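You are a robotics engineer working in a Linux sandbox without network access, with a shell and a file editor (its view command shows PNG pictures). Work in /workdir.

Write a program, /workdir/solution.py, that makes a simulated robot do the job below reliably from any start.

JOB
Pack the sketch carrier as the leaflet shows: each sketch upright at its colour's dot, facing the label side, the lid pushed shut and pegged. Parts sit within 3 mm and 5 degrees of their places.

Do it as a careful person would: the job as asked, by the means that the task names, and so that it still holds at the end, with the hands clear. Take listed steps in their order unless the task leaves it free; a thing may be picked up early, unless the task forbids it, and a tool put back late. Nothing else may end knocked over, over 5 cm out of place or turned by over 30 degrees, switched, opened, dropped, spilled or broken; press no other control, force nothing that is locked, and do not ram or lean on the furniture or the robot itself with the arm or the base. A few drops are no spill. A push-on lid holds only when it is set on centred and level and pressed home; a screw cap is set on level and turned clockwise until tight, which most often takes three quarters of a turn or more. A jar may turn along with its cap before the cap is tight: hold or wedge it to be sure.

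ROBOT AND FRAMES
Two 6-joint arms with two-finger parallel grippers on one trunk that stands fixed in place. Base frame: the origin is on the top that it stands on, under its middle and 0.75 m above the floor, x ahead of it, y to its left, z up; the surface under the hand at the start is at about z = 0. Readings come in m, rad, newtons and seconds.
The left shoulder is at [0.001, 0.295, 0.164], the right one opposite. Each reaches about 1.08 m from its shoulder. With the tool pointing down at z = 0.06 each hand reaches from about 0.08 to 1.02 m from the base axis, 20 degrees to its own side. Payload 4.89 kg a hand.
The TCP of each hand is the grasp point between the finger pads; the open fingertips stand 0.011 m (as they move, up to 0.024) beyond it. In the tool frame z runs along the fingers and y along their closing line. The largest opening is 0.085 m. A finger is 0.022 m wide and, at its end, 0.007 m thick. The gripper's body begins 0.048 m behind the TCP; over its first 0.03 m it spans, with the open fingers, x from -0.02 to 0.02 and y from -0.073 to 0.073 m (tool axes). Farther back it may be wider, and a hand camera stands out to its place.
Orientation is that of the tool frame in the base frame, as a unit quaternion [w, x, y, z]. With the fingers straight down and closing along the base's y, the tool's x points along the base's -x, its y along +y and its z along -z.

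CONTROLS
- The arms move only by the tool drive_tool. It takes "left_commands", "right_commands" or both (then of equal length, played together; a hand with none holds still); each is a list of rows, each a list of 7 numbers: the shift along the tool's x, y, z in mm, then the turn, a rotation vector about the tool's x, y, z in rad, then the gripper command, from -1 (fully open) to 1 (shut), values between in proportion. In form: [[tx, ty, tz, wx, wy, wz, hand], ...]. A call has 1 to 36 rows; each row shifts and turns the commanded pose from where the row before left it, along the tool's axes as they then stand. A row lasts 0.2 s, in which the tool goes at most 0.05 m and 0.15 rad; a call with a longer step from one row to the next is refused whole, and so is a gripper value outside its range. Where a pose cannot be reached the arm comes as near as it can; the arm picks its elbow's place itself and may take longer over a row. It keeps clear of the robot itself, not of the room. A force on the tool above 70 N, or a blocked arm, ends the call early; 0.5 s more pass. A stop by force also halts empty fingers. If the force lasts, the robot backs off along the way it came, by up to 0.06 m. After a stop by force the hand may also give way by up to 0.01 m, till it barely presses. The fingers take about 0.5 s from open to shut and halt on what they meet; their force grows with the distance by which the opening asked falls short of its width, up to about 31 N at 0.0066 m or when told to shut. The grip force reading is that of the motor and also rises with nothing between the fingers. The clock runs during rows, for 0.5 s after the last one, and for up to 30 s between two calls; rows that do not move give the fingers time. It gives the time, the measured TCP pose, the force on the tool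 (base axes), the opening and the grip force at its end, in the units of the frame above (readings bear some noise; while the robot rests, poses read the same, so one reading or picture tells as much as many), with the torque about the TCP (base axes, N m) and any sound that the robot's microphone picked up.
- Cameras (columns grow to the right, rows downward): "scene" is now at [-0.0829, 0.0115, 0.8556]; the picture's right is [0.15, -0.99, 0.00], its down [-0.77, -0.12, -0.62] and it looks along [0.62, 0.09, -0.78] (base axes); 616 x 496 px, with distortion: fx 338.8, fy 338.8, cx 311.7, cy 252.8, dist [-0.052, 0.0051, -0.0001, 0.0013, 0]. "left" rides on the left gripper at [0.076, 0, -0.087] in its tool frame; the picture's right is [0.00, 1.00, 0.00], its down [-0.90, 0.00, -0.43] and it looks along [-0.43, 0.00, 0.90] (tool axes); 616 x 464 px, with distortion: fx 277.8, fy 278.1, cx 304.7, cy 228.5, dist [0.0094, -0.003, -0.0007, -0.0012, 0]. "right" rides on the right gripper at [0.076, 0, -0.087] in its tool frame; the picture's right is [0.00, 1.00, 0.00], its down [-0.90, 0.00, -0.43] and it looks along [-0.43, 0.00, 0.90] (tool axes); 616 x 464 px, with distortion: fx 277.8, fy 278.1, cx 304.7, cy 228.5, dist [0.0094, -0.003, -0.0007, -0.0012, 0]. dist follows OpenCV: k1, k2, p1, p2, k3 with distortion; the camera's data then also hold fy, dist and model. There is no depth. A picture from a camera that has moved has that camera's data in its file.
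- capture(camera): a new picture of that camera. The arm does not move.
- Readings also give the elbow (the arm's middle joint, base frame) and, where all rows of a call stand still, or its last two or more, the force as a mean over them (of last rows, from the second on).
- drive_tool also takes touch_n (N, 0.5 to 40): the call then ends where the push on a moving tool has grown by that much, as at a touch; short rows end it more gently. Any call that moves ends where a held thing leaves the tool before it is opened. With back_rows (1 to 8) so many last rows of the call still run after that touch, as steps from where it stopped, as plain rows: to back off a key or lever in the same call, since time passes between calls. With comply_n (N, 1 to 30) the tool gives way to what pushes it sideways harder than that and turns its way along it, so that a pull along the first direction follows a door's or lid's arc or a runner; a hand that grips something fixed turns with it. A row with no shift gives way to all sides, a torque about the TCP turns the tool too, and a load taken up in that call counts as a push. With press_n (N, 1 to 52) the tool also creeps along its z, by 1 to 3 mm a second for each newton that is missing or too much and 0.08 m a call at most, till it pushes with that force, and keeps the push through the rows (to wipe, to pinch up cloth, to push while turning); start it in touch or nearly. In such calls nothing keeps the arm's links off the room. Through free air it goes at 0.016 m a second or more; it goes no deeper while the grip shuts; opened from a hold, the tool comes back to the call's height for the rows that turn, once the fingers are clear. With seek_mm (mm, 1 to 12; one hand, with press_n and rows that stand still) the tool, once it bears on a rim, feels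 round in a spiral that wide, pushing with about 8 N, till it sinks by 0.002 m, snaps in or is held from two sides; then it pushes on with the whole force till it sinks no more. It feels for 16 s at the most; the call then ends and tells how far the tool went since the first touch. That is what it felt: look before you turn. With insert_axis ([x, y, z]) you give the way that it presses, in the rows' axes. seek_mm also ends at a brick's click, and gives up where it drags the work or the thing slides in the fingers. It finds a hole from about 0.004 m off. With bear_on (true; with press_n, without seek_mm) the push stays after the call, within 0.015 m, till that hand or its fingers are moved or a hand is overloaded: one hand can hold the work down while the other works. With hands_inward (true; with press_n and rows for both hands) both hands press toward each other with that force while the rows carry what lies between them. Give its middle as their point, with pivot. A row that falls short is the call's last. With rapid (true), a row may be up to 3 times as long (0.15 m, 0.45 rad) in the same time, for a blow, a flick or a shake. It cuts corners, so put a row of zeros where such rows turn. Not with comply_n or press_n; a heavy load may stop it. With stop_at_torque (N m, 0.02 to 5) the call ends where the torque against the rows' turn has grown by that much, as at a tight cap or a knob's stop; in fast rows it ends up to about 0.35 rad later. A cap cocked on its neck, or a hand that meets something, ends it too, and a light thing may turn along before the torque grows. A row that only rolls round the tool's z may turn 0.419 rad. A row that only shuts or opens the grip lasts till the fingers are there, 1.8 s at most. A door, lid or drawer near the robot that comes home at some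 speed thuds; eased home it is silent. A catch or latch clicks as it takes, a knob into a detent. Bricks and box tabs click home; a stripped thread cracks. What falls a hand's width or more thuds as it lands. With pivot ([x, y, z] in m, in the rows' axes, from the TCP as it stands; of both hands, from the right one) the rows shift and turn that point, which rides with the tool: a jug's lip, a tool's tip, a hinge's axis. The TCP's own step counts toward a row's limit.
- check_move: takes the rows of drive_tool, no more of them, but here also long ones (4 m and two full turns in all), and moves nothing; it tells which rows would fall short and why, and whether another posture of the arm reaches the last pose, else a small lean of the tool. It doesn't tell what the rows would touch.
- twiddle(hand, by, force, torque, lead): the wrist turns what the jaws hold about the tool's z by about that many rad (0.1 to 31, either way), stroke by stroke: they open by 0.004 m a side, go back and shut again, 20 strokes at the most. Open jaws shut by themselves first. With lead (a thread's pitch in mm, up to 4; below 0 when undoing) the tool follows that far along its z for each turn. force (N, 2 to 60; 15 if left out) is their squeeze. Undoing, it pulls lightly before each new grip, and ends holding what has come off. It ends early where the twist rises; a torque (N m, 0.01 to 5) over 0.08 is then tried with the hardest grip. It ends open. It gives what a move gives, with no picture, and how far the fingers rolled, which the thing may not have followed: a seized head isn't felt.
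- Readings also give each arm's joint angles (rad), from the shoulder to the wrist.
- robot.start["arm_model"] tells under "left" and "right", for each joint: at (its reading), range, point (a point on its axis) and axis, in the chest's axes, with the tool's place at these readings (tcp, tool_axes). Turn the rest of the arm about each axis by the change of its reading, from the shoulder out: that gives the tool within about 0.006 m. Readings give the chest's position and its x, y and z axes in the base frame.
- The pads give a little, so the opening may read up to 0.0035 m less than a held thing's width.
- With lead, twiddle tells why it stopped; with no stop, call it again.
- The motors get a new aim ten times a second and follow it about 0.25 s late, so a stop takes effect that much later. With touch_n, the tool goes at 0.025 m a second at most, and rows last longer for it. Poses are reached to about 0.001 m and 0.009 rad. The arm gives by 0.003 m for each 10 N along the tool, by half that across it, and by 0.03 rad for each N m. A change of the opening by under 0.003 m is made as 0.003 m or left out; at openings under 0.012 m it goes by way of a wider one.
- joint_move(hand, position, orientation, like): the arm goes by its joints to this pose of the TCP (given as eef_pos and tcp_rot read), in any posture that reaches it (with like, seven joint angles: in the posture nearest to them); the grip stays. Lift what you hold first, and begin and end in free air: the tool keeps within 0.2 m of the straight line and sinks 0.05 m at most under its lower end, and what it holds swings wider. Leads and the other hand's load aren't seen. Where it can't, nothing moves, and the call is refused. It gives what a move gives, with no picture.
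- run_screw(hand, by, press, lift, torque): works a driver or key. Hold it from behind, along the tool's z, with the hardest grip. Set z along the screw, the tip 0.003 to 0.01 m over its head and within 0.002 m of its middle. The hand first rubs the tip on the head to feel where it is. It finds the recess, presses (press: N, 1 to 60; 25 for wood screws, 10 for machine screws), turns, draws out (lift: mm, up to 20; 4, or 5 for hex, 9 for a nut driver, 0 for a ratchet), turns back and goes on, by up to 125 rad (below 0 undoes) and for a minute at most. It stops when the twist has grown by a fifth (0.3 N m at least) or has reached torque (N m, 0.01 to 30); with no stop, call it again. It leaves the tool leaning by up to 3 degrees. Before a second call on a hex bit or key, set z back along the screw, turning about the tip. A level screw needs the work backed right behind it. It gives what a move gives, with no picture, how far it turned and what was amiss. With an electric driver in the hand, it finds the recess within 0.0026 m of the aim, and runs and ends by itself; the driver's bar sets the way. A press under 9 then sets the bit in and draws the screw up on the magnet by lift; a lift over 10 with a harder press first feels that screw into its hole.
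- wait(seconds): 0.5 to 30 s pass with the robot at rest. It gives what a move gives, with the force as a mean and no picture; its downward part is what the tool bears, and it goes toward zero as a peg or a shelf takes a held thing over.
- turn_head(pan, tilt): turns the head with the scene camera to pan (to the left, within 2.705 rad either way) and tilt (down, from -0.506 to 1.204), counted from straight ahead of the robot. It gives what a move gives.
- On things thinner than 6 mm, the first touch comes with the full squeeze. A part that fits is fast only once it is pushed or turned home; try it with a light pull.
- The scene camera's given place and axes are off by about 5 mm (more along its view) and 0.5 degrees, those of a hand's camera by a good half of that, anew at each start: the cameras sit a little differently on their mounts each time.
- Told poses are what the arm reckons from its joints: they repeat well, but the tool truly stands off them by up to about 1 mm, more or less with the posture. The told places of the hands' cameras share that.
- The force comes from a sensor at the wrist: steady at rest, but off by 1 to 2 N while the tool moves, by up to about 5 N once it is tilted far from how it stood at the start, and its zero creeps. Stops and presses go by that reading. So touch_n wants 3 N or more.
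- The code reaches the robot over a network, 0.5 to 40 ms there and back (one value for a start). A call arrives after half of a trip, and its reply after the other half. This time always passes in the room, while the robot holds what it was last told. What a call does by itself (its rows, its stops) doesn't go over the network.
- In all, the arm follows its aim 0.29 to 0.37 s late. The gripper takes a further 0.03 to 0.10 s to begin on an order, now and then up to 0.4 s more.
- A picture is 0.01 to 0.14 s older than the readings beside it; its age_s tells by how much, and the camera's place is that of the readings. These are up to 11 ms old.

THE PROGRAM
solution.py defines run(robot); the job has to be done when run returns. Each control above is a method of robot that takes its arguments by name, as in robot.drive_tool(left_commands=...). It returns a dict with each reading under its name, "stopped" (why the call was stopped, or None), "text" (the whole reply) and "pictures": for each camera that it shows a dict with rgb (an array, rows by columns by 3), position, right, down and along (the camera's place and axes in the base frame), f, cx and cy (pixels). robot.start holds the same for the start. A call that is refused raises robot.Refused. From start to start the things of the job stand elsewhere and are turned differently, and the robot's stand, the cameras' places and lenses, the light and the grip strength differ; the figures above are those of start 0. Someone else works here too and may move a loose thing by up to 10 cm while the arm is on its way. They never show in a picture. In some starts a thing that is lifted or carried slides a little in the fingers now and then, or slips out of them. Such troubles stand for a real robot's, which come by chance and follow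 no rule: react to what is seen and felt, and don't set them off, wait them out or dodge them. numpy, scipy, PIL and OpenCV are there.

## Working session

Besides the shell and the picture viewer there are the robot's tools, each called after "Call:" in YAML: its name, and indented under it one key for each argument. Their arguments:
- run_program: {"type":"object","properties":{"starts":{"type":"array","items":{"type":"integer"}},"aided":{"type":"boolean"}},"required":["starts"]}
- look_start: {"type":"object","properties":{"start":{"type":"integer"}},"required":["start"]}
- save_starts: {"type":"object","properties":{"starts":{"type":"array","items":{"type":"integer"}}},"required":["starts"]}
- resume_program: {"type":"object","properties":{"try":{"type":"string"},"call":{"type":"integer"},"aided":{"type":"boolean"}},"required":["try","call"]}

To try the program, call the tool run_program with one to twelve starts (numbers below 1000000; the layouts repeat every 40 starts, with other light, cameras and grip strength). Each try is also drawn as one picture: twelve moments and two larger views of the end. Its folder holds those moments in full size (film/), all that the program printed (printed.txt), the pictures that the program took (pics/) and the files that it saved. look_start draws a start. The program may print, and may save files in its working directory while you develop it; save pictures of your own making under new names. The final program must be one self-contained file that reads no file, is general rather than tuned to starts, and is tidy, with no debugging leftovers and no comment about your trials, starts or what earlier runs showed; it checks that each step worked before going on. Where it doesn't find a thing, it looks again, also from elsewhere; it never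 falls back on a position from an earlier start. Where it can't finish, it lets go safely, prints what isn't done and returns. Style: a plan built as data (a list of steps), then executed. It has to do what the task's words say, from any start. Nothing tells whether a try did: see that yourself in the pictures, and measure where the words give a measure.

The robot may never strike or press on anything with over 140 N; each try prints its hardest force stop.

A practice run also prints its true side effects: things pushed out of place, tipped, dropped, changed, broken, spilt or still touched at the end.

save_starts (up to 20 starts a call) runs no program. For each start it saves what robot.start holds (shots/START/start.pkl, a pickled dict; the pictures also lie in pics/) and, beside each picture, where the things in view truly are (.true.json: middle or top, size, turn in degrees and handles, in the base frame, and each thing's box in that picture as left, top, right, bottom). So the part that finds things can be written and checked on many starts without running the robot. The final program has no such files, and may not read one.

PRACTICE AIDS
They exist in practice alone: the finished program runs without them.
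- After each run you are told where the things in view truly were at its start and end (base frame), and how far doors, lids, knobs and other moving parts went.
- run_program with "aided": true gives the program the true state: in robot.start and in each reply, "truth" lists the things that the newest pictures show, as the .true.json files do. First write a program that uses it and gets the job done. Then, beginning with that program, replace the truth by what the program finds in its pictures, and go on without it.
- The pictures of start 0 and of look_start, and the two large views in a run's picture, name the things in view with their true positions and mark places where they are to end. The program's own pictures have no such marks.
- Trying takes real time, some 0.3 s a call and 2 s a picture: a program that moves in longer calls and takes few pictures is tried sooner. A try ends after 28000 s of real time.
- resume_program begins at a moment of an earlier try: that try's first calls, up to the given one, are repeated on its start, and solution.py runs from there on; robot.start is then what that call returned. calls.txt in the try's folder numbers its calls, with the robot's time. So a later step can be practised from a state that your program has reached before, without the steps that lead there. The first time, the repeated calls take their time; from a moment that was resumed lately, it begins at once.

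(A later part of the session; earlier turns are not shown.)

Call:
run_program:
  starts: [9,11,14,1,13,21,29,38]
  aided: true

```text
start 9: the program ran to its end; ended at 185 s after 149 calls; force stops 0; side effects: none; picture: runs/053_start9/film.png
truly, at the start (base frame, m): pink sea sketch middle [0.611, -0.27, 0.056], turned 90.0 degrees; yellow sea sketch middle [0.501, 0.305, 0.056], turned 90.0 degrees; blue sea sketch middle [0.501, -0.27, 0.056], turned 90.0 degrees; green sea sketch middle [0.611, 0.305, 0.056], turned 90.0 degrees; orange sea sketch middle [0.721, -0.27, 0.056], turned 90.0 degrees; purple sea sketch middle [0.721, 0.305, 0.056], turned 90.0 degrees; sliding lid middle [0.688, 0.136, 0.023], turned 90.0 degrees; locking peg middle [0.681, -0.148, 0.027], turned 28.0 degrees; sketch carrier middle [0.565, -0.044, 0.065], turned 90.0 degrees; sketch carrier work board middle [0.6, 0.0, 0.015], turned 90.0 degrees; sketch carrier leaflet middle [0.303, 0.004, 0.133], turned 92.0 degrees
truly, at the end (base frame, m): pink sea sketch middle [0.611, -0.27, 0.056], turned 90.0 degrees; yellow sea sketch middle [0.598, -0.05, 0.062], turned 91.0 degrees; blue sea sketch middle [0.578, -0.051, 0.062], turned 91.0 degrees; green sea sketch middle [0.611, 0.305, 0.056], turned 90.0 degrees; orange sea sketch middle [0.721, -0.27, 0.056], turned 90.0 degrees; purple sea sketch middle [0.721, 0.305, 0.056], turned 90.0 degrees; sliding lid middle [0.688, 0.136, 0.023], turned 90.0 degrees; locking peg middle [0.681, -0.148, 0.027], turned 28.0 degrees
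pack the yellow sketch: it slipped out of the left hand
pack the blue sketch: it slipped out of the right hand
The carrier is packed, shut and pegged.

start 11: the program ran to its end; ended at 542 s after 507 calls; force stops 0; side effects: none; picture: runs/053_start11/film.png
truly, at the start (base frame, m): pink sea sketch middle [0.561, -0.32, 0.056], turned 90.0 degrees; yellow sea sketch middle [0.451, 0.255, 0.056], turned 90.0 degrees; blue sea sketch middle [0.451, -0.32, 0.056], turned 90.0 degrees; green sea sketch middle [0.561, 0.255, 0.056], turned 90.0 degrees; orange sea sketch middle [0.671, -0.32, 0.056], turned 90.0 degrees; purple sea sketch middle [0.671, 0.255, 0.056], turned 90.0 degrees; sliding lid middle [0.638, 0.086, 0.023], turned 90.0 degrees; locking peg middle [0.729, -0.186, 0.016], turned -134.0 degrees; sketch carrier leaflet middle [0.214, -0.071, 0.133], turned 81.0 degrees; sketch carrier middle [0.515, -0.094, 0.065], turned 90.0 degrees; sketch carrier work board middle [0.55, -0.05, 0.015], turned 90.0 degrees
truly, at the end (base frame, m): pink sea sketch middle [0.56, -0.32, 0.056], turned 90.0 degrees; yellow sea sketch middle [0.545, -0.1, 0.062], turned 90.0 degrees; blue sea sketch middle [0.526, -0.099, 0.062], turned 90.0 degrees; green sea sketch middle [0.56, 0.255, 0.056], turned 90.0 degrees; orange sea sketch middle [0.67, -0.32, 0.056], turned 90.0 degrees; purple sea sketch middle [0.67, 0.255, 0.056], turned 90.0 degrees; sliding lid middle [0.638, 0.086, 0.023], turned 90.0 degrees; locking peg middle [0.729, -0.186, 0.016], turned -134.0 degrees; sketch carrier leaflet middle [0.261, -0.064, 0.133], turned 91.0 degrees; sketch carrier middle [0.516, -0.094, 0.065], turned 90.0 degrees
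pack the yellow sketch: it slipped out of the left hand
pack the blue sketch: it slipped out of the right hand
pack the blue sketch: it slipped out of the left hand
The carrier is packed, shut and pegged.

start 14: the program ran to its end; ended at 362 s after 278 calls; force stops 0; side effects: none; picture: runs/053_start14/film.png
truly, at the start (base frame, m): pink sea sketch middle [0.561, -0.22, 0.056], turned 90.0 degrees; yellow sea sketch middle [0.451, 0.355, 0.056], turned 90.0 degrees; blue sea sketch middle [0.451, -0.22, 0.056], turned 90.0 degrees; green sea sketch middle [0.561, 0.355, 0.056], turned 90.0 degrees; orange sea sketch middle [0.671, -0.22, 0.056], turned 90.0 degrees; purple sea sketch middle [0.671, 0.355, 0.056], turned 90.0 degrees; sliding lid middle [0.588, 0.194, 0.023], turned -4.0 degrees; locking peg middle [0.709, -0.101, 0.027], turned -22.0 degrees; sketch carrier middle [0.515, 0.006, 0.065], turned 90.0 degrees; sketch carrier work board middle [0.55, 0.05, 0.015], turned 90.0 degrees; sketch carrier leaflet middle [0.224, 0.086, 0.133], turned 96.0 degrees
truly, at the end (base frame, m): pink sea sketch middle [0.561, -0.22, 0.056], turned 90.0 degrees; yellow sea sketch middle [0.546, 0.0, 0.062], turned 90.0 degrees; blue sea sketch middle [0.527, -0.001, 0.062], turned 90.0 degrees; green sea sketch middle [0.561, 0.355, 0.056], turned 90.0 degrees; orange sea sketch middle [0.671, -0.22, 0.056], turned 90.0 degrees; purple sea sketch middle [0.671, 0.355, 0.056], turned 90.0 degrees; sliding lid middle [0.588, 0.194, 0.023], turned -4.0 degrees; locking peg middle [0.709, -0.101, 0.027], turned -22.0 degrees; sketch carrier leaflet middle [0.23, 0.089, 0.133], turned 94.0 degrees
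pack the yellow sketch: it slipped out of the left hand
pack the blue sketch: it slipped out of the right hand
The carrier is packed, shut and pegged.

start 1: the program ran to its end; ended at 644 s after 459 calls; force stops 0; side effects: none; picture: runs/053_start1/film.png
truly, at the start (base frame, m): pink sea sketch middle [0.611, -0.17, 0.056], turned 90.0 degrees; yellow sea sketch middle [0.501, 0.405, 0.056], turned 90.0 degrees; blue sea sketch middle [0.501, -0.17, 0.056], turned 90.0 degrees; green sea sketch middle [0.611, 0.405, 0.056], turned 90.0 degrees; orange sea sketch middle [0.721, -0.17, 0.056], turned 90.0 degrees; purple sea sketch middle [0.721, 0.405, 0.056], turned 90.0 degrees; sliding lid middle [0.657, 0.242, 0.023], turned 12.0 degrees; locking peg middle [0.662, -0.047, 0.027], turned -44.0 degrees; sketch carrier middle [0.565, 0.056, 0.065], turned 90.0 degrees; sketch carrier leaflet middle [0.319, 0.184, 0.133], turned 91.0 degrees; sketch carrier work board middle [0.6, 0.1, 0.015], turned 90.0 degrees
truly, at the end (base frame, m): pink sea sketch middle [0.61, -0.17, 0.056], turned 90.0 degrees; yellow sea sketch middle [0.596, 0.05, 0.062], turned 90.0 degrees; blue sea sketch middle [0.368, -0.156, 0.002], turned 91.0 degrees; green sea sketch middle [0.61, 0.405, 0.056], turned 90.0 degrees; orange sea sketch middle [0.72, -0.17, 0.056], turned 90.0 degrees; purple sea sketch middle [0.72, 0.405, 0.056], turned 90.0 degrees; sliding lid middle [0.657, 0.242, 0.023], turned 12.0 degrees; sketch carrier leaflet middle [0.319, 0.184, 0.133], turned 91.0 degrees
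pack the yellow sketch: it slipped out of the left hand
pack the blue sketch: it slipped out of the right hand
pack the blue sketch: there is no room for the fingers round it
pack the blue sketch: there is no room for the fingers round it
Not done: pack the blue sketch; take the hands away

start 13: the program ran to its end; ended at 398 s after 310 calls; force stops 0; side effects: none; picture: runs/053_start13/film.png
truly, at the start (base frame, m): pink sea sketch middle [0.611, -0.17, 0.056], turned 90.0 degrees; yellow sea sketch middle [0.501, 0.405, 0.056], turned 90.0 degrees; blue sea sketch middle [0.501, -0.17, 0.056], turned 90.0 degrees; green sea sketch middle [0.611, 0.405, 0.056], turned 90.0 degrees; orange sea sketch middle [0.721, -0.17, 0.056], turned 90.0 degrees; purple sea sketch middle [0.721, 0.405, 0.056], turned 90.0 degrees; sliding lid middle [0.692, 0.25, 0.023], turned 176.0 degrees; locking peg middle [0.694, -0.076, 0.027], turned -45.0 degrees; sketch carrier middle [0.565, 0.056, 0.065], turned 90.0 degrees; sketch carrier work board middle [0.6, 0.1, 0.015], turned 90.0 degrees; sketch carrier leaflet middle [0.307, -0.025, 0.133], turned 90.0 degrees
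truly, at the end (base frame, m): pink sea sketch middle [0.61, -0.17, 0.056], turned 90.0 degrees; yellow sea sketch middle [0.597, 0.047, 0.062], turned 90.0 degrees; blue sea sketch middle [0.577, 0.048, 0.062], turned 90.0 degrees; green sea sketch middle [0.61, 0.405, 0.056], turned 90.0 degrees; orange sea sketch middle [0.72, -0.17, 0.056], turned 90.0 degrees; purple sea sketch middle [0.72, 0.405, 0.056], turned 90.0 degrees; sliding lid middle [0.692, 0.25, 0.023], turned 176.0 degrees; locking peg middle [0.694, -0.076, 0.027], turned -45.0 degrees; sketch carrier leaflet middle [0.307, -0.025, 0.133], turned 90.0 degrees
pack the yellow sketch: it slipped out of the left hand
pack the yellow sketch: it slipped out of the left hand
pack the blue sketch: it slipped out of the right hand
The carrier is packed, shut and pegged.

start 21: the program ran to its end; ended at 888 s after 644 calls; force stops 0; side effects: none; picture: runs/053_start21/film.png
truly, at the start (base frame, m): pink sea sketch middle [0.511, -0.27, 0.056], turned 90.0 degrees; yellow sea sketch middle [0.401, 0.305, 0.056], turned 90.0 degrees; blue sea sketch middle [0.401, -0.27, 0.056], turned 90.0 degrees; green sea sketch middle [0.511, 0.305, 0.056], turned 90.0 degrees; orange sea sketch middle [0.621, -0.27, 0.056], turned 90.0 degrees; purple sea sketch middle [0.621, 0.305, 0.056], turned 90.0 degrees; sliding lid middle [0.588, 0.136, 0.023], turned 90.0 degrees; locking peg middle [0.541, -0.182, 0.027], turned -162.0 degrees; sketch carrier middle [0.465, -0.044, 0.065], turned 90.0 degrees; sketch carrier work board middle [0.5, 0.0, 0.015], turned 90.0 degrees; sketch carrier leaflet middle [0.195, 0.099, 0.133], turned 91.0 degrees
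truly, at the end (base frame, m): pink sea sketch middle [0.511, -0.27, 0.056], turned 90.0 degrees; yellow sea sketch middle [0.496, -0.051, 0.062], turned 90.0 degrees; blue sea sketch middle [0.476, -0.05, 0.062], turned 90.0 degrees; green sea sketch middle [0.511, 0.305, 0.056], turned 90.0 degrees; orange sea sketch middle [0.621, -0.27, 0.056], turned 90.0 degrees; purple sea sketch middle [0.621, 0.305, 0.056], turned 90.0 degrees; sliding lid middle [0.585, 0.142, 0.023], turned 91.0 degrees; locking peg middle [0.541, -0.182, 0.027], turned -162.0 degrees; sketch carrier leaflet middle [0.19, 0.114, 0.133], turned 81.0 degrees
pack the yellow sketch: it slipped out of the left hand
pack the yellow sketch: it slipped out of the right hand
pack the blue sketch: it slipped out of the right hand
pack the blue sketch: there is no room for the fingers round it
The carrier is packed, shut and pegged.

start 29: the program ran to its end; ended at 391 s after 305 calls; force stops 0; side effects: none; picture: runs/053_start29/film.png
truly, at the start (base frame, m): pink sea sketch middle [0.611, -0.27, 0.056], turned 90.0 degrees; yellow sea sketch middle [0.501, 0.305, 0.056], turned 90.0 degrees; blue sea sketch middle [0.501, -0.27, 0.056], turned 90.0 degrees; green sea sketch middle [0.611, 0.305, 0.056], turned 90.0 degrees; orange sea sketch middle [0.721, -0.27, 0.056], turned 90.0 degrees; purple sea sketch middle [0.721, 0.305, 0.056], turned 90.0 degrees; sliding lid middle [0.688, 0.136, 0.023], turned 90.0 degrees; locking peg middle [0.684, -0.196, 0.027], turned -48.0 degrees; sketch carrier middle [0.565, -0.044, 0.065], turned 90.0 degrees; sketch carrier work board middle [0.6, 0.0, 0.015], turned 90.0 degrees; sketch carrier leaflet middle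 [0.315, -0.021, 0.133], turned 89.0 degrees
truly, at the end (base frame, m): pink sea sketch middle [0.611, -0.27, 0.056], turned 90.0 degrees; yellow sea sketch middle [0.597, -0.049, 0.062], turned 90.0 degrees; blue sea sketch middle [0.578, -0.051, 0.062], turned 90.0 degrees; green sea sketch middle [0.611, 0.305, 0.056], turned 90.0 degrees; orange sea sketch middle [0.721, -0.27, 0.056], turned 90.0 degrees; purple sea sketch middle [0.721, 0.305, 0.056], turned 90.0 degrees; sliding lid middle [0.688, 0.136, 0.023], turned 90.0 degrees; locking peg middle [0.684, -0.196, 0.027], turned -48.0 degrees; sketch carrier leaflet middle [0.315, -0.021, 0.133], turned 89.0 degrees
pack the yellow sketch: it slipped out of the left hand
pack the blue sketch: it slipped out of the right hand
The carrier is packed, shut and pegged.

start 38: the program ran to its end; ended at 560 s after 405 calls; force stops 0; side effects: none; picture: runs/053_start38/film.png
truly, at the start (base frame, m): pink sea sketch middle [0.511, -0.22, 0.056], turned 90.0 degrees; yellow sea sketch middle [0.401, 0.355, 0.056], turned 90.0 degrees; blue sea sketch middle [0.401, -0.22, 0.056], turned 90.0 degrees; green sea sketch middle [0.511, 0.355, 0.056], turned 90.0 degrees; orange sea sketch middle [0.621, -0.22, 0.056], turned 90.0 degrees; purple sea sketch middle [0.621, 0.355, 0.056], turned 90.0 degrees; sliding lid middle [0.562, 0.187, 0.023], turned 78.0 degrees; locking peg middle [0.568, -0.073, 0.027], turned -104.0 degrees; sketch carrier middle [0.465, 0.006, 0.065], turned 90.0 degrees; sketch carrier work board middle [0.5, 0.05, 0.015], turned 90.0 degrees; sketch carrier leaflet middle [0.172, 0.031, 0.133], turned 92.0 degrees
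truly, at the end (base frame, m): pink sea sketch middle [0.51, -0.22, 0.056], turned 90.0 degrees; yellow sea sketch middle [0.495, -0.002, 0.062], turned 90.0 degrees; blue sea sketch middle [0.336, -0.257, 0.012], turned 95.0 degrees; green sea sketch middle [0.51, 0.355, 0.056], turned 90.0 degrees; orange sea sketch middle [0.62, -0.22, 0.056], turned 90.0 degrees; purple sea sketch middle [0.62, 0.355, 0.056], turned 90.0 degrees; sliding lid middle [0.562, 0.187, 0.023], turned 78.0 degrees; sketch carrier leaflet middle [0.21, 0.037, 0.133], turned 82.0 degrees
pack the yellow sketch: it slipped out of the left hand
pack the blue sketch: it slipped out of the right hand
pack the blue sketch: stopped in row 18 (right hand): the arm was blocked (hand on something outside); the commanded pose is now the measured one
pack the blue sketch: there is no room for the fingers round it
Not done: pack the blue sketch; take the hands away
```

```bash
cd /workdir; for s in 9 11 14 1 13 21 29 38; do echo "== $s"; grep "DROP\|PRINT\|PINCH\|      sight_fallen\|leaflet \[\|drag_free\|blocked" runs/053_start$s/log.txt | sed 's/.*\(leaflet \[[^]]*\] y[0-9.]*\).*/   \1/; s/ e\[.*\] gap/ gap/' | cut -c1-150 | grep -v "slipped"; done
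```

```text
== 9
   leaflet [303.   4. 133.] y92.0
DROP left 4 [502.6 305.8 217.7]
DROP right 4 [ 502.4 -270.3  217.7]
PRINT The carrier is packed, shut and pegged.
== 11
   leaflet [214. -71. 133.] y81.0
DROP left 3 [452.8 256.  195.3]
   leaflet [221. -74. 133.] y83.0
DROP right 3 [ 452.  -319.8  195.3]
      sight_fallen [ 381.2 -319.7   11.6] y-179.9 t78.0,-0.6
 213.7 r pinch_fallen/drag_free [ 415.2 -319.6   53. ] gap0.0  
 216.2 r pinch_fallen/drag_free [ 415.2 -319.6   28. ] gap0.0 TOUCH 
 217.5 r pinch_fallen/drag_free [ 423.1 -319.9   38. ] gap0.0  
 218.8 r pinch_fallen/drag_free [ 423.1 -319.9   68. ] gap0.0  
      sight_fallen [ 385.2 -319.5   12.4] y-88.3 t89.7,0.3
      PINCH right merit -1.5 open 14.7 back [  4.2 -82.1  56.9] slide [-0.6 11.   0.1]
   leaflet [261. -64. 133.] y91.0
      sight_fallen [489.6  72.7  12.3] y-169.6 t89.7,0.3
      PINCH left merit -6.5 open 14.7 back [78.3 33.4 52.5] slide [-10.9  -1.3  -0.1]
PRINT The carrier is packed, shut and pegged.
== 14
   leaflet [224.  86. 133.] y96.0
DROP left 2 [452.7 356.2 173. ]
      sight_fallen [376.9 356.4  11.2] y-177.6 t78.6,0.5
 155.0 l pinch_fallen/drag_free [410.8 357.9  53. ] gap0.0  
 157.6 l pinch_fallen/drag_free [410.8 357.9  28. ] gap0.0 TOUCH 
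 159.3 l pinch_fallen/drag_free [424.1 358.3  36.6] gap0.0  
 160.8 l pinch_fallen/drag_free [424.1 358.3  66.6] gap0.0  
      sight_fallen [385.2 357.2  12.8] y-99.5 t89.8,0.2
      PINCH left merit -1.5 open 14.7 back [ -0.7 -82.1  57.1] slide [ 0.1 11.   0. ]
   leaflet [225.  87. 133.] y95.0
   leaflet [230.  89. 133.] y94.0
DROP right 3 [ 452.3 -220.3  195.3]
PRINT The carrier is packed, shut and pegged.
== 1
   leaflet [319. 184. 133.] y91.0
DROP left 2 [503.  405.7 173. ]
      sight_fallen [455.2 407.4  20.3] y-178.8 t71.4,-3.3
      PINCH left merit 2.3 open 26.0 back [43.2 13.7 89.2] slide [0. 0. 0.]
DROP right 2 [ 502.9 -170.6  173. ]
      sight_fallen [ 427.4 -169.7   11.3] y-179.2 t80.9,-2.4
 351.3 r pinch_fallen/drag_free [ 461.4 -169.2   53. ] gap0.0  
 353.9 r pinch_fallen/drag_free [ 461.4 -169.2   28. ] gap0.0 TOUCH 
 355.5 r pinch_fallen/drag_free [ 474.1 -168.1   37.9] gap0.0  
 356.8 r pinch_fallen/drag_free [ 474.1 -168.1   67.9] gap0.0  
      sight_fallen [ 428.2 -169.1   11.4] y-179.2 t80.7,-2.3
 402.9 r pinch_fallen/drag_free [ 462.2 -168.6   53. ] gap0.0  
 405.5 r pinch_fallen/drag_free [ 462.2 -168.6   28. ] gap0.0 TOUCH 
 407.2 r pinch_fallen/drag_free [ 475.1 -167.5   37.8] gap0.0  
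 408.7 r pinch_fallen/drag_free [ 475.1 -167.5   67.8] gap0.0  
      sight_fallen [ 428.5 -168.7   11.4] y-179.1 t80.7,-2.2
 458.3 r pinch_fallen/drag_free [ 462.5 -168.2   53. ] gap0.0  
 460.8 r pinch_fallen/drag_free [ 462.5 -168.2   28. ] gap0.0 TOUCH 
 462.5 r pinch_fallen/drag_free [ 476.4 -167.9   37.7] gap0.0  
 463.7 r pinch_fallen/drag_free [ 476.4 -167.9   67.7] gap0.0  
PRINT pack the blue sketch: there is no room for the fingers round it
      sight_fallen [ 428.9 -168.5   11.5] y179.9 t80.6,-2.4
 530.8 r pinch_fallen/drag_free [ 462.9 -168.6   53. ] gap0.0  
 533.3 r pinch_fallen/drag_free [ 462.9 -168.6   28. ] gap0.0 TOUCH 
 535.0 r pinch_fallen/drag_free [ 476.5 -167.8   37.7] gap0.0  
 536.3 r pinch_fallen/drag_free [ 476.5 -167.8   67.7] gap0.0  
      sight_fallen [ 430.3 -167.    11.7] y179.9 t80.2,-2.2
 582.8 r pinch_fallen/drag_free [ 464.3 -167.1   53. ] gap0.0  
 585.3 r pinch_fallen/drag_free [ 464.3 -167.1   28. ] gap0.0 TOUCH 
 587.0 r pinch_fallen/drag_free [ 477.5 -167.    37.6] gap0.0  
 588.4 r pinch_fallen/drag_free [ 477.5 -167.    67.6] gap0.0  
      sight_fallen [ 433.  -164.3   11.9] y179.4 t79.3,-1.9
 635.3 r pinch_fallen/drag_free [ 467.  -164.6   53. ] gap0.0  
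 638.1 r pinch_fallen/drag_free [ 467.  -164.6   28. ] gap0.0 TOUCH 
 639.4 r pinch_fallen/drag_free [ 474.7 -164.3   34.8] gap0.0  
 640.8 r pinch_fallen/drag_free [ 474.7 -164.3   64.8] gap0.0  
PRINT pack the blue sketch: there is no room for the fingers round it
PRINT Not done: pack the blue sketch; take the hands away
== 13
   leaflet [307. -25. 133.] y90.0
DROP left 3 [503.5 405.1 195.3]
      sight_fallen [435.3 413.3  12.6] y-179.1 t78.3,1.7
 182.8 l pinch_fallen/drag_free [469.3 413.8  53. ] gap0.0  
 185.5 l pinch_fallen/drag_free [469.3 413.8  28. ] gap0.0 TOUCH 
 186.8 l pinch_fallen/drag_free [477.3 414.7  36.4] gap0.0  
 188.1 l pinch_fallen/drag_free [477.3 414.7  66.4] gap0.0  
      sight_fallen [437.8 413.2  12.7] y176.9 t89.5,0.0
      PINCH left merit -1.5 open 14.7 back [10.2 81.2 57.4] slide [ -1.4 -10.9  -0. ]
DROP right 2 [ 499.4 -169.3  173. ]
PRINT The carrier is packed, shut and pegged.
== 21
   leaflet [195.  99. 133.] y91.0
DROP left 3 [402.5 305.3 195.3]
      sight_fallen [335.4 305.6  12.9] y77.0 t89.8,-0.2
      PINCH left merit -1.5 open 14.7 back [-0.5 82.1 57.1] slide [  0.1 -11.    0. ]
   leaflet [220. 107. 133.] y85.0
      sight_fallen [558.2 107.5  27.6] y-91.2 t76.4,13.6
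      PINCH left merit 2.3 open 26.0 back [-71.1 -17.   68.3] slide [0. 0. 0.]
   leaflet [176. 110. 133.] y85.0
   leaflet [186. 112. 133.] y82.0
   leaflet [190. 114. 133.] y81.0
DROP right 3 [ 402.6 -270.2  195.3]
      sight_fallen [ 334.5 -271.    12.4] y-179.9 t78.0,1.0
 539.3 r pinch_fallen/drag_free [ 368.5 -270.9   53. ] gap0.0  
 541.9 r pinch_fallen/drag_free [ 368.5 -270.9   28. ] gap0.0 TOUCH 
 543.2 r pinch_fallen/drag_free [ 376.8 -271.3   37.4] gap0.0  
 544.8 r pinch_fallen/drag_free [ 376.8 -271.3   67.4] gap0.0  
      sight_fallen [ 338.  -271.1   12.2] y42.0 t89.7,-0.2
 586.9 r pinch_fallen/drag_free [ 353.  -272.3   52.6] gap0.0  
 589.4 r pinch_fallen/drag_free [ 353.  -272.3   27.6] gap0.0 TOUCH 
 593.7 r pinch_fallen/drag_free [ 322.1 -313.9   37.2] gap0.0  
 595.0 r pinch_fallen/drag_free [ 322.1 -313.9   67.2] gap0.0  
      sight_fallen [ 314.8 -303.6    9.4] y178.6 t81.8,0.4
 637.9 r pinch_fallen/drag_free [ 348.8 -304.4   53. ] gap0.0  
 640.5 r pinch_fallen/drag_free [ 348.8 -304.4   28. ] gap0.0 TOUCH 
 642.6 r pinch_fallen/drag_free [ 369.9 -305.2   37.4] gap0.0  
 644.1 r pinch_fallen/drag_free [ 369.9 -305.2   67.4] gap0.0  
PRINT pack the blue sketch: there is no room for the fingers round it
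      sight_fallen [ 325.3 -304.7   10.7] y179.2 t79.8,0.5
 703.7 r pinch_fallen/drag_free [ 359.3 -305.2   53. ] gap0.0  
 706.3 r pinch_fallen/drag_free [ 359.3 -305.2   28. ] gap0.0 TOUCH 
 708.0 r pinch_fallen/drag_free [ 372.6 -305.9   37.8] gap0.0  
 709.3 r pinch_fallen/drag_free [ 372.6 -305.9   67.8] gap0.0  
      sight_fallen [ 333.9 -304.1   12.1] y179.9 t78.1,0.7
 751.2 r pinch_fallen/drag_free [ 367.9 -304.1   53. ] gap0.0  
 753.8 r pinch_fallen/drag_free [ 367.9 -304.1   28. ] gap0.0 TOUCH 
 755.1 r pinch_fallen/drag_free [ 376.  -303.7   37.4] gap0.0  
 756.6 r pinch_fallen/drag_free [ 376.  -303.7   67.4] gap0.0  
      sight_fallen [ 339.3 -305.1   12.4] y55.0 t89.4,-0.5
      PINCH right merit -1.5 open 14.7 back [ -2.3 -81.4  58. ] slide [ 0.4 11.  -0.1]
PRINT The carrier is packed, shut and pegged.
== 29
   leaflet [315. -21. 133.] y89.0
DROP left 3 [503.2 305.5 195.3]
      sight_fallen [422.  309.3  10.2] y-177.9 t79.2,0.4
 146.8 l pinch_fallen/drag_free [455.9 310.6  53. ] gap0.0  
 149.3 l pinch_fallen/drag_free [455.9 310.6  28. ] gap0.0 TOUCH 
 151.4 l pinch_fallen/drag_free [476.  311.2  36.8] gap0.0  
 152.7 l pinch_fallen/drag_free [476.  311.2  66.8] gap0.0  
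      sight_fallen [432.4 309.6  11.9] y-176.7 t77.3,0.6
 190.6 l pinch_fallen/drag_free [466.3 311.6  53. ] gap0.0  
 193.2 l pinch_fallen/drag_free [466.3 311.6  28. ] gap0.0 TOUCH 
 194.5 l pinch_fallen/drag_free [475.  312.6  36.9] gap0.0  
 196.0 l pinch_fallen/drag_free [475.  312.6  66.9] gap0.0  
      sight_fallen [437.4 310.2  12.7] y-147.6 t89.4,0.3
      PINCH left merit -1.5 open 14.7 back [-0.8 81.6 57.8] slide [  0.  -11.   -0.1]
DROP right 4 [ 501.8 -270.   217.7]
PRINT The carrier is packed, shut and pegged.
== 38
   leaflet [172.  31. 133.] y92.0
DROP left 2 [402.6 355.6 173. ]
   leaflet [181.  32. 133.] y89.0
      sight_fallen [334.  352.   12.5] y-179.4 t77.7,-0.7
 158.9 l pinch_fallen/drag_free [368.  352.4  53. ] gap0.0  
 161.6 l pinch_fallen/drag_free [368.  352.4  28. ] gap0.0 TOUCH 
 162.9 l pinch_fallen/drag_free [376.  352.9  37.1] gap0.0  
 164.3 l pinch_fallen/drag_free [376.  352.9  67.1] gap0.0  
   leaflet [184.  32. 133.] y89.0
      sight_fallen [338.2 351.7  12.4] y-119.9 t89.9,0.1
      PINCH left merit -0.8 open 14.7 back [-5.6 81.7 57.4] slide [  0.7 -11.   -0. ]
   leaflet [210.  37. 133.] y82.0
DROP right 3 [ 402.8 -220.   195.3]
      sight_fallen [ 336.  -220.5   12.6] y-156.6 t89.8,0.1
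      PINCH right merit -1.8 open 14.7 back [  8.3 -81.5  57.3] slide [-1.1 10.9  0. ]
 376.9 r pinch_raised_edge/close_on/close_on [ 307.9 -325.3   40. ] gap14.8 stopped in row 18 (right hand): the arm was blocked (hand on something out
PRINT pack the blue sketch: stopped in row 18 (right hand): the arm was blocked (hand on something outside); the commanded pose is now the measured on
      sight_fallen [ 336.2 -220.5   12.5] y-166.6 t89.9,0.0
 453.6 r pinch_fallen/drag_free [ 351.1 -219.    53. ] gap0.0  
 456.2 r pinch_fallen/drag_free [ 351.1 -219.    28. ] gap0.0 TOUCH 
 460.6 r pinch_fallen/drag_free [ 328.4 -265.5   37.8] gap0.0  
 462.1 r pinch_fallen/drag_free [ 328.4 -265.5   67.8] gap0.0  
      sight_fallen [ 319.7 -255.8   10.1] y177.4 t80.9,-1.3
 504.9 r pinch_fallen/drag_free [ 353.7 -257.3   53. ] gap0.0  
 507.5 r pinch_fallen/drag_free [ 353.7 -257.3   28. ] gap0.0 TOUCH 
 509.7 r pinch_fallen/drag_free [ 373.2 -257.    37.8] gap0.0  
 511.2 r pinch_fallen/drag_free [ 373.2 -257.    67.8] gap0.0  
      sight_fallen [ 330.3 -256.4   11.5] y179.0 t78.9,-1.3
 551.1 r pinch_fallen/drag_free [ 364.3 -257.    53. ] gap0.0  
 553.7 r pinch_fallen/drag_free [ 364.3 -257.    28. ] gap0.0 TOUCH 
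 555.5 r pinch_fallen/drag_free [ 377.2 -257.1   38. ] gap0.0  
 556.8 r pinch_fallen/drag_free [ 377.2 -257.1   68. ] gap0.0  
PRINT pack the blue sketch: there is no room for the fingers round it
PRINT Not done: pack the blue sketch; take the hands away
```

```bash
cd /workdir; grep -n "" runs/053_start11/log.txt | sed -n '/PINCH right/,/PRINT/p' | cut -c1-210 | head -50; echo; grep "drag_free" runs/053_start1/log.txt | head -4 | cut -c1-200; grep "drag_free" runs/053_start29/log.txt | head -4 | cut -c1-200; grep -n "PIC.*sight_fallen" runs/053_start1/log.txt | cut -c1-150 | head -8
```

```text
194:      PINCH right merit -1.5 open 14.7 back [  4.2 -82.1  56.9] slide [-0.6 11.   0.1]
195: 259.2 r pinch_raised_edge/close_on/close_on [ 358.  -422.5   39.4] e[ 0.4  0.1 -0.6] r[ 0.5  0.2 -0.1] F[ 0.5 -1.6 -2.6] gap14.7  
196: 260.1 r close_on/close_on/reach_for [ 358.  -422.5   39.4] e[ 0.4  0.  -0.5] r[ 0.3  0.2 -0.3] F[ 0.3 -1.5 -2.4] gap14.7  
197: 261.9 r close_on/close_on/reach_for [ 357.  -402.    25.2] e[ 0.2 -2.8  2.4] r[ 0.3  0.1 -0.2] F[ 0.3 -1.1 -2.3] gap14.7 TOUCH 
198: 263.4 r pinch_raised_edge/close_on/close_on [ 356.6 -393.8   27.6] e[ 0.6 -0.7 -0.2] r[0. 0. 0.] F[-0.1 -1.4 -1.7] gap14.7  
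199: 265.1 r pinch_raised_edge/close_on/close_on [ 356.6 -393.8   27.6] e[ 0.6 -0.6 -0.1] r[-0.5  0.1 -0. ] F[ 0.3 -1.4 -1.9] gap3.6  
200: 268.8 r lift [ 356.6 -393.8   87.6] e[ 0.5 -1.1  0.3] r[-0.2  0.   0.4] F[ 0.2 -1.4 -3. ] gap3.2  
201: 271.3 r lift [ 356.9 -394.4  290. ] e[-0.3  0.8 -0.2] r[-0.1  0.   0.3] F[ 0.7 -1.  -3. ] gap2.7  
202: 275.0 r inspect_held [560.    8.7 231.4] e[-0.4  0.1 -0.9] r[ 0.  -0.2 -0.2] F[ 0.  -1.  -1.9] gap2.7  
203: 278.8 l inspect_held [465.2 122.4 380.2] e[-0.3  0.  -0. ] r[ 0.2 -0.1  0.1] F[-1.7  1.1  1.3] gap15.1  
204:   PIC 51 left inspect_held TRUTH blue [564.  92. 197.] y86.0 t142; leaflet [261. -64. 133.] y91.0 t0
205:      inspect_held [-32.9  -0.   82.8] top[98.9  0.  14.8] guess [-32.4  -0.   76.9] [100.   0.  -0.]
206: 282.6 l hand_over/park [360. 340. 380.] e[-0.4 -0.1 -0.2] r[-0.   0.2  0.1] F[ 0.6 -0.2  0.3] gap15.1  
207: 289.0 r hand_over [560.   50.7 281.8] e[-0.7  1.2 -0.5] r[-0.3  0.1  0.1] F[ 0.  -1.6 -2. ] gap2.7  
208: 292.3 l hand_over [560.  166.4 259.5] e[ 0.  -0.4  0.6] r[ 0.1 -0.1 -0.1] F[-1.1  0.5  0.8] gap30.0  
209: 293.2 l hand_over/take/reach_for [560.  146.3 244.6] e[-0.4  0.2  0. ] r[ 0.1 -0.  -0.2] F[-1.   0.   1.3] gap30.0  
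210: 295.1 l hand_over/take/reach_for [560.  126.2 229.8] e[ 0.3 -0.3  0.4] r[-0.2  0.   0.2] F[-1.4  0.5  1. ] gap30.0  
211: 297.0 l hand_over/take [560.  126.2 229.8] e[ 0.1 -0.3  0.3] r[-0.1  0.   0.2] F[-2.4  0.7  0.7] gap3.2  
212: 298.7 r hand_over/release [559.6  51.3 281.5] e[-0.   0.4 -0.4] r[-0.4 -0.1  0.1] F[ 0.3 -1.6 -1.5] gap30.0  
213: 300.6 r hand_over/release [559.7  16.  317. ] e[ 0.4  0.8 -0.8] r[-0.2 -0.1  0.1] F[ 0.4 -1.3 -1.9] gap30.0  
214: 303.9 r hand_over/park [ 360. -340.  380.] e[ 0.  -0.2  0.7] r[ 0.2  0.  -0.2] F[0.7 0.2 0.5] gap30.0  
215: 308.2 l inspect_held [560.  121.3 235.4] e[-0.2  1.4  4.6] r[ -0.2 -45.5 -39.1] F[-1.2  0.6  0.8] gap0.0 stopped in row 18 (left hand): the held thing left the tool; the commanded pose is now the thud
216:PRINT pack the blue sketch: it slipped out of the left hand

 351.3 r pinch_fallen/drag_free [ 461.4 -169.2   53. ] e[-0.8  0.7 -0.2] r[-0.1  0.1  0.2] F[-0.4 -0.3  0. ] gap0.0  
 353.9 r pinch_fallen/drag_free [ 461.4 -169.2   28. ] e[-0.3  0.9 10.9] r[ 0.1 -0.1  0.2] F[-0.6 -0.5  0.9] gap0.0 TOUCH 
 355.5 r pinch_fallen/drag_free [ 474.1 -168.1   37.9] e[-0.3 -0.1  0.9] r[-0.2  0.2  0. ] F[-1.  -0.6  2.3] gap0.0  
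 356.8 r pinch_fallen/drag_free [ 474.1 -168.1   67.9] e[ 0.5 -0.3  0. ] r[0. 0. 0.] F[-0.4 -0.6 -0.9] gap0.0  
 146.8 l pinch_fallen/drag_free [455.9 310.6  53. ] e[-0.6 -0.2 -0.7] r[-0.2 -0.   0.3] F[-0.5  0.9  0.5] gap0.0  
 149.3 l pinch_fallen/drag_free [455.9 310.6  28. ] e[ 0.1 -0.1  9.8] r[-0.1 -0.1  0.3] F[-0.1  0.4  1.7] gap0.0 TOUCH 
 151.4 l pinch_fallen/drag_free [476.  311.2  36.8] e[-0.6 -0.   1.1] r[-0.1  0.1 -0. ] F[-2.2  0.5  3.1] gap0.0  
 152.7 l pinch_fallen/drag_free [476.  311.2  66.8] e[0.1 0.1 0.5] r[0. 0. 0.] F[ 0.   0.4 -0.4] gap0.0  
115:   PIC 36 left pinch_fallen/locate_fallen/sight_fallen TRUTH 
118:   PIC 37 left pinch_fallen/locate_fallen/sight_fallen TRUTH 
226:   PIC 55 right pinch_fallen/locate_fallen/sight_fallen TRUTH 
229:   PIC 56 right pinch_fallen/locate_fallen/sight_fallen TRUTH 
251:   PIC 62 right pinch_fallen/locate_fallen/sight_fallen TRUTH 
254:   PIC 63 right pinch_fallen/locate_fallen/sight_fallen TRUTH 
276:   PIC 69 right pinch_fallen/locate_fallen/sight_fallen TRUTH 
279:   PIC 70 right pinch_fallen/locate_fallen/sight_fallen TRUTH 
```

```bash
cd /workdir; for s in 21 38; do echo == $s; grep -n "" runs/053_start$s/log.txt | sed -n '/PINCH left/,/PRINT/p' | cut -c1-200 | sed 's/ e\[.*\] gap/ gap/' | head -24; done
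```

```text
== 21
121:      PINCH left merit -1.5 open 14.7 back [-0.5 82.1 57.1] slide [  0.1 -11.    0. ]
122: 149.0 l pinch_raised_edge/close_on/close_on [318.5 406.9  40.2] gap14.7  
123: 149.9 l close_on/close_on/reach_for [318.5 406.9  40.2] gap14.7  
124: 152.0 l close_on/close_on/reach_for [318.7 386.4  25.9] gap14.7 TOUCH 
125: 153.5 l pinch_raised_edge/close_on/close_on [319.2 376.8  26.4] gap14.7  
126: 155.3 l pinch_raised_edge/close_on/close_on [319.2 376.8  26.4] gap7.3  
127: 159.0 l lift [319.2 376.8  86.4] gap3.3  
128: 161.5 l lift [319.2 376.9 290. ] gap2.9  
129: 165.5 l inspect_held [560.  202.8 242.9] gap2.9  
130: 170.3 r inspect_held [464.1 100.7 381.6] gap14.7  
131:   PIC 38 right inspect_held TRUTH yellow [560. 132. 202.] y90.0 t135; leaflet [220. 107. 133.] y85.0 t0
132:      inspect_held [20.8 -0.  78.7] top[-100.    -0.     0.4] guess [16.2  0.  76.9] [-100.   -0.    0.]
133: 174.9 r hand_over/park [ 360. -340.  380.] gap14.7  
134: 181.4 l hand_over [560.  177.9 270.3] gap2.9  
135: 185.3 r hand_over [560.   66.  270.4] gap29.7  
136: 186.3 r hand_over/take/reach_for [560.   83.7 252.8] gap29.7  
137: 188.0 r hand_over/take/reach_for [560.  101.5 235.2] gap29.7  
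138: 189.9 r hand_over/take [560.  101.5 235.2] gap3.3  
139: 191.6 l hand_over/release [560.2 178.  270.3] gap29.9  
140: 193.4 l hand_over/release [560.2 213.4 305.7] gap29.9  
141: 196.2 l hand_over/park [360. 340. 380.] gap29.9  
142: 199.1 r inspect_held [560.  101.6 235.4] gap0.0 stopped in row 11 (right hand): the held thing left the tool; the commanded pose is now th
143:PRINT pack the yellow sketch: it slipped out of the right hand
182:      PINCH left merit 2.3 open 26.0 back [-71.1 -17.   68.3] slide [0. 0. 0.]
== 38
146:      PINCH left merit -0.8 open 14.7 back [-5.6 81.7 57.4] slide [  0.7 -11.   -0. ]
147: 207.1 l pinch_raised_edge/close_on/close_on [315.1 451.7  40.1] gap14.8  
148: 208.1 l close_on/close_on/reach_for [315.1 451.7  40.1] gap14.8  
149: 209.8 l close_on/close_on/reach_for [316.5 431.3  25.8] gap14.8  
150: 211.4 l pinch_raised_edge/close_on/close_on [317.3 420.3  25.8] gap14.8  
151: 213.1 l pinch_raised_edge/close_on/close_on [317.3 420.3  25.8] gap7.2  
152: 216.9 l lift [317.3 420.3  85.8] gap3.2  
153: 219.4 l lift [317.  420.2 290. ] gap2.8  
154: 223.4 l inspect_held [560.  253.4 242.9] gap2.8  
155: 228.3 r inspect_held [465.3 150.4 382.4] gap15.2  
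156:   PIC 45 right inspect_held TRUTH yellow [561. 186. 198.] y90.0 t135; leaflet [210.  37. 133.] y82.0 t0
157:      inspect_held [15.4 -0.  78.9] top[-100.    -0.     0.8] guess [16.2  0.  76.9] [-100.   -0.    0.]
158: 233.1 r hand_over/park [ 360. -340.  380.] gap15.2  
159: 239.5 l hand_over [560.  232.5 266.7] gap2.8  
160: 243.7 r hand_over [560.  116.3 270.1] gap30.0  
161: 244.7 r hand_over/take/reach_for [560.  134.1 252.6] gap30.0  
162: 246.4 r hand_over/take/reach_for [560.  152.  235.1] gap30.0  
163: 248.2 r hand_over/take [560.  152.  235.1] gap2.8  
164: 249.9 l hand_over/release [560.1 232.5 266.5] gap30.0  
165: 251.7 l hand_over/release [560.  267.8 301.9] gap30.0  
166: 254.6 l hand_over/park [360. 340. 380.] gap30.0  
167: 260.8 r inspect_held [560.  152.2 235.4] gap2.8  
168: 264.8 l inspect_held [465.7 223.  380.6] gap14.8  
169:   PIC 46 left inspect_held TRUTH yellow [561. 187. 197.] y-90.0 t44
```

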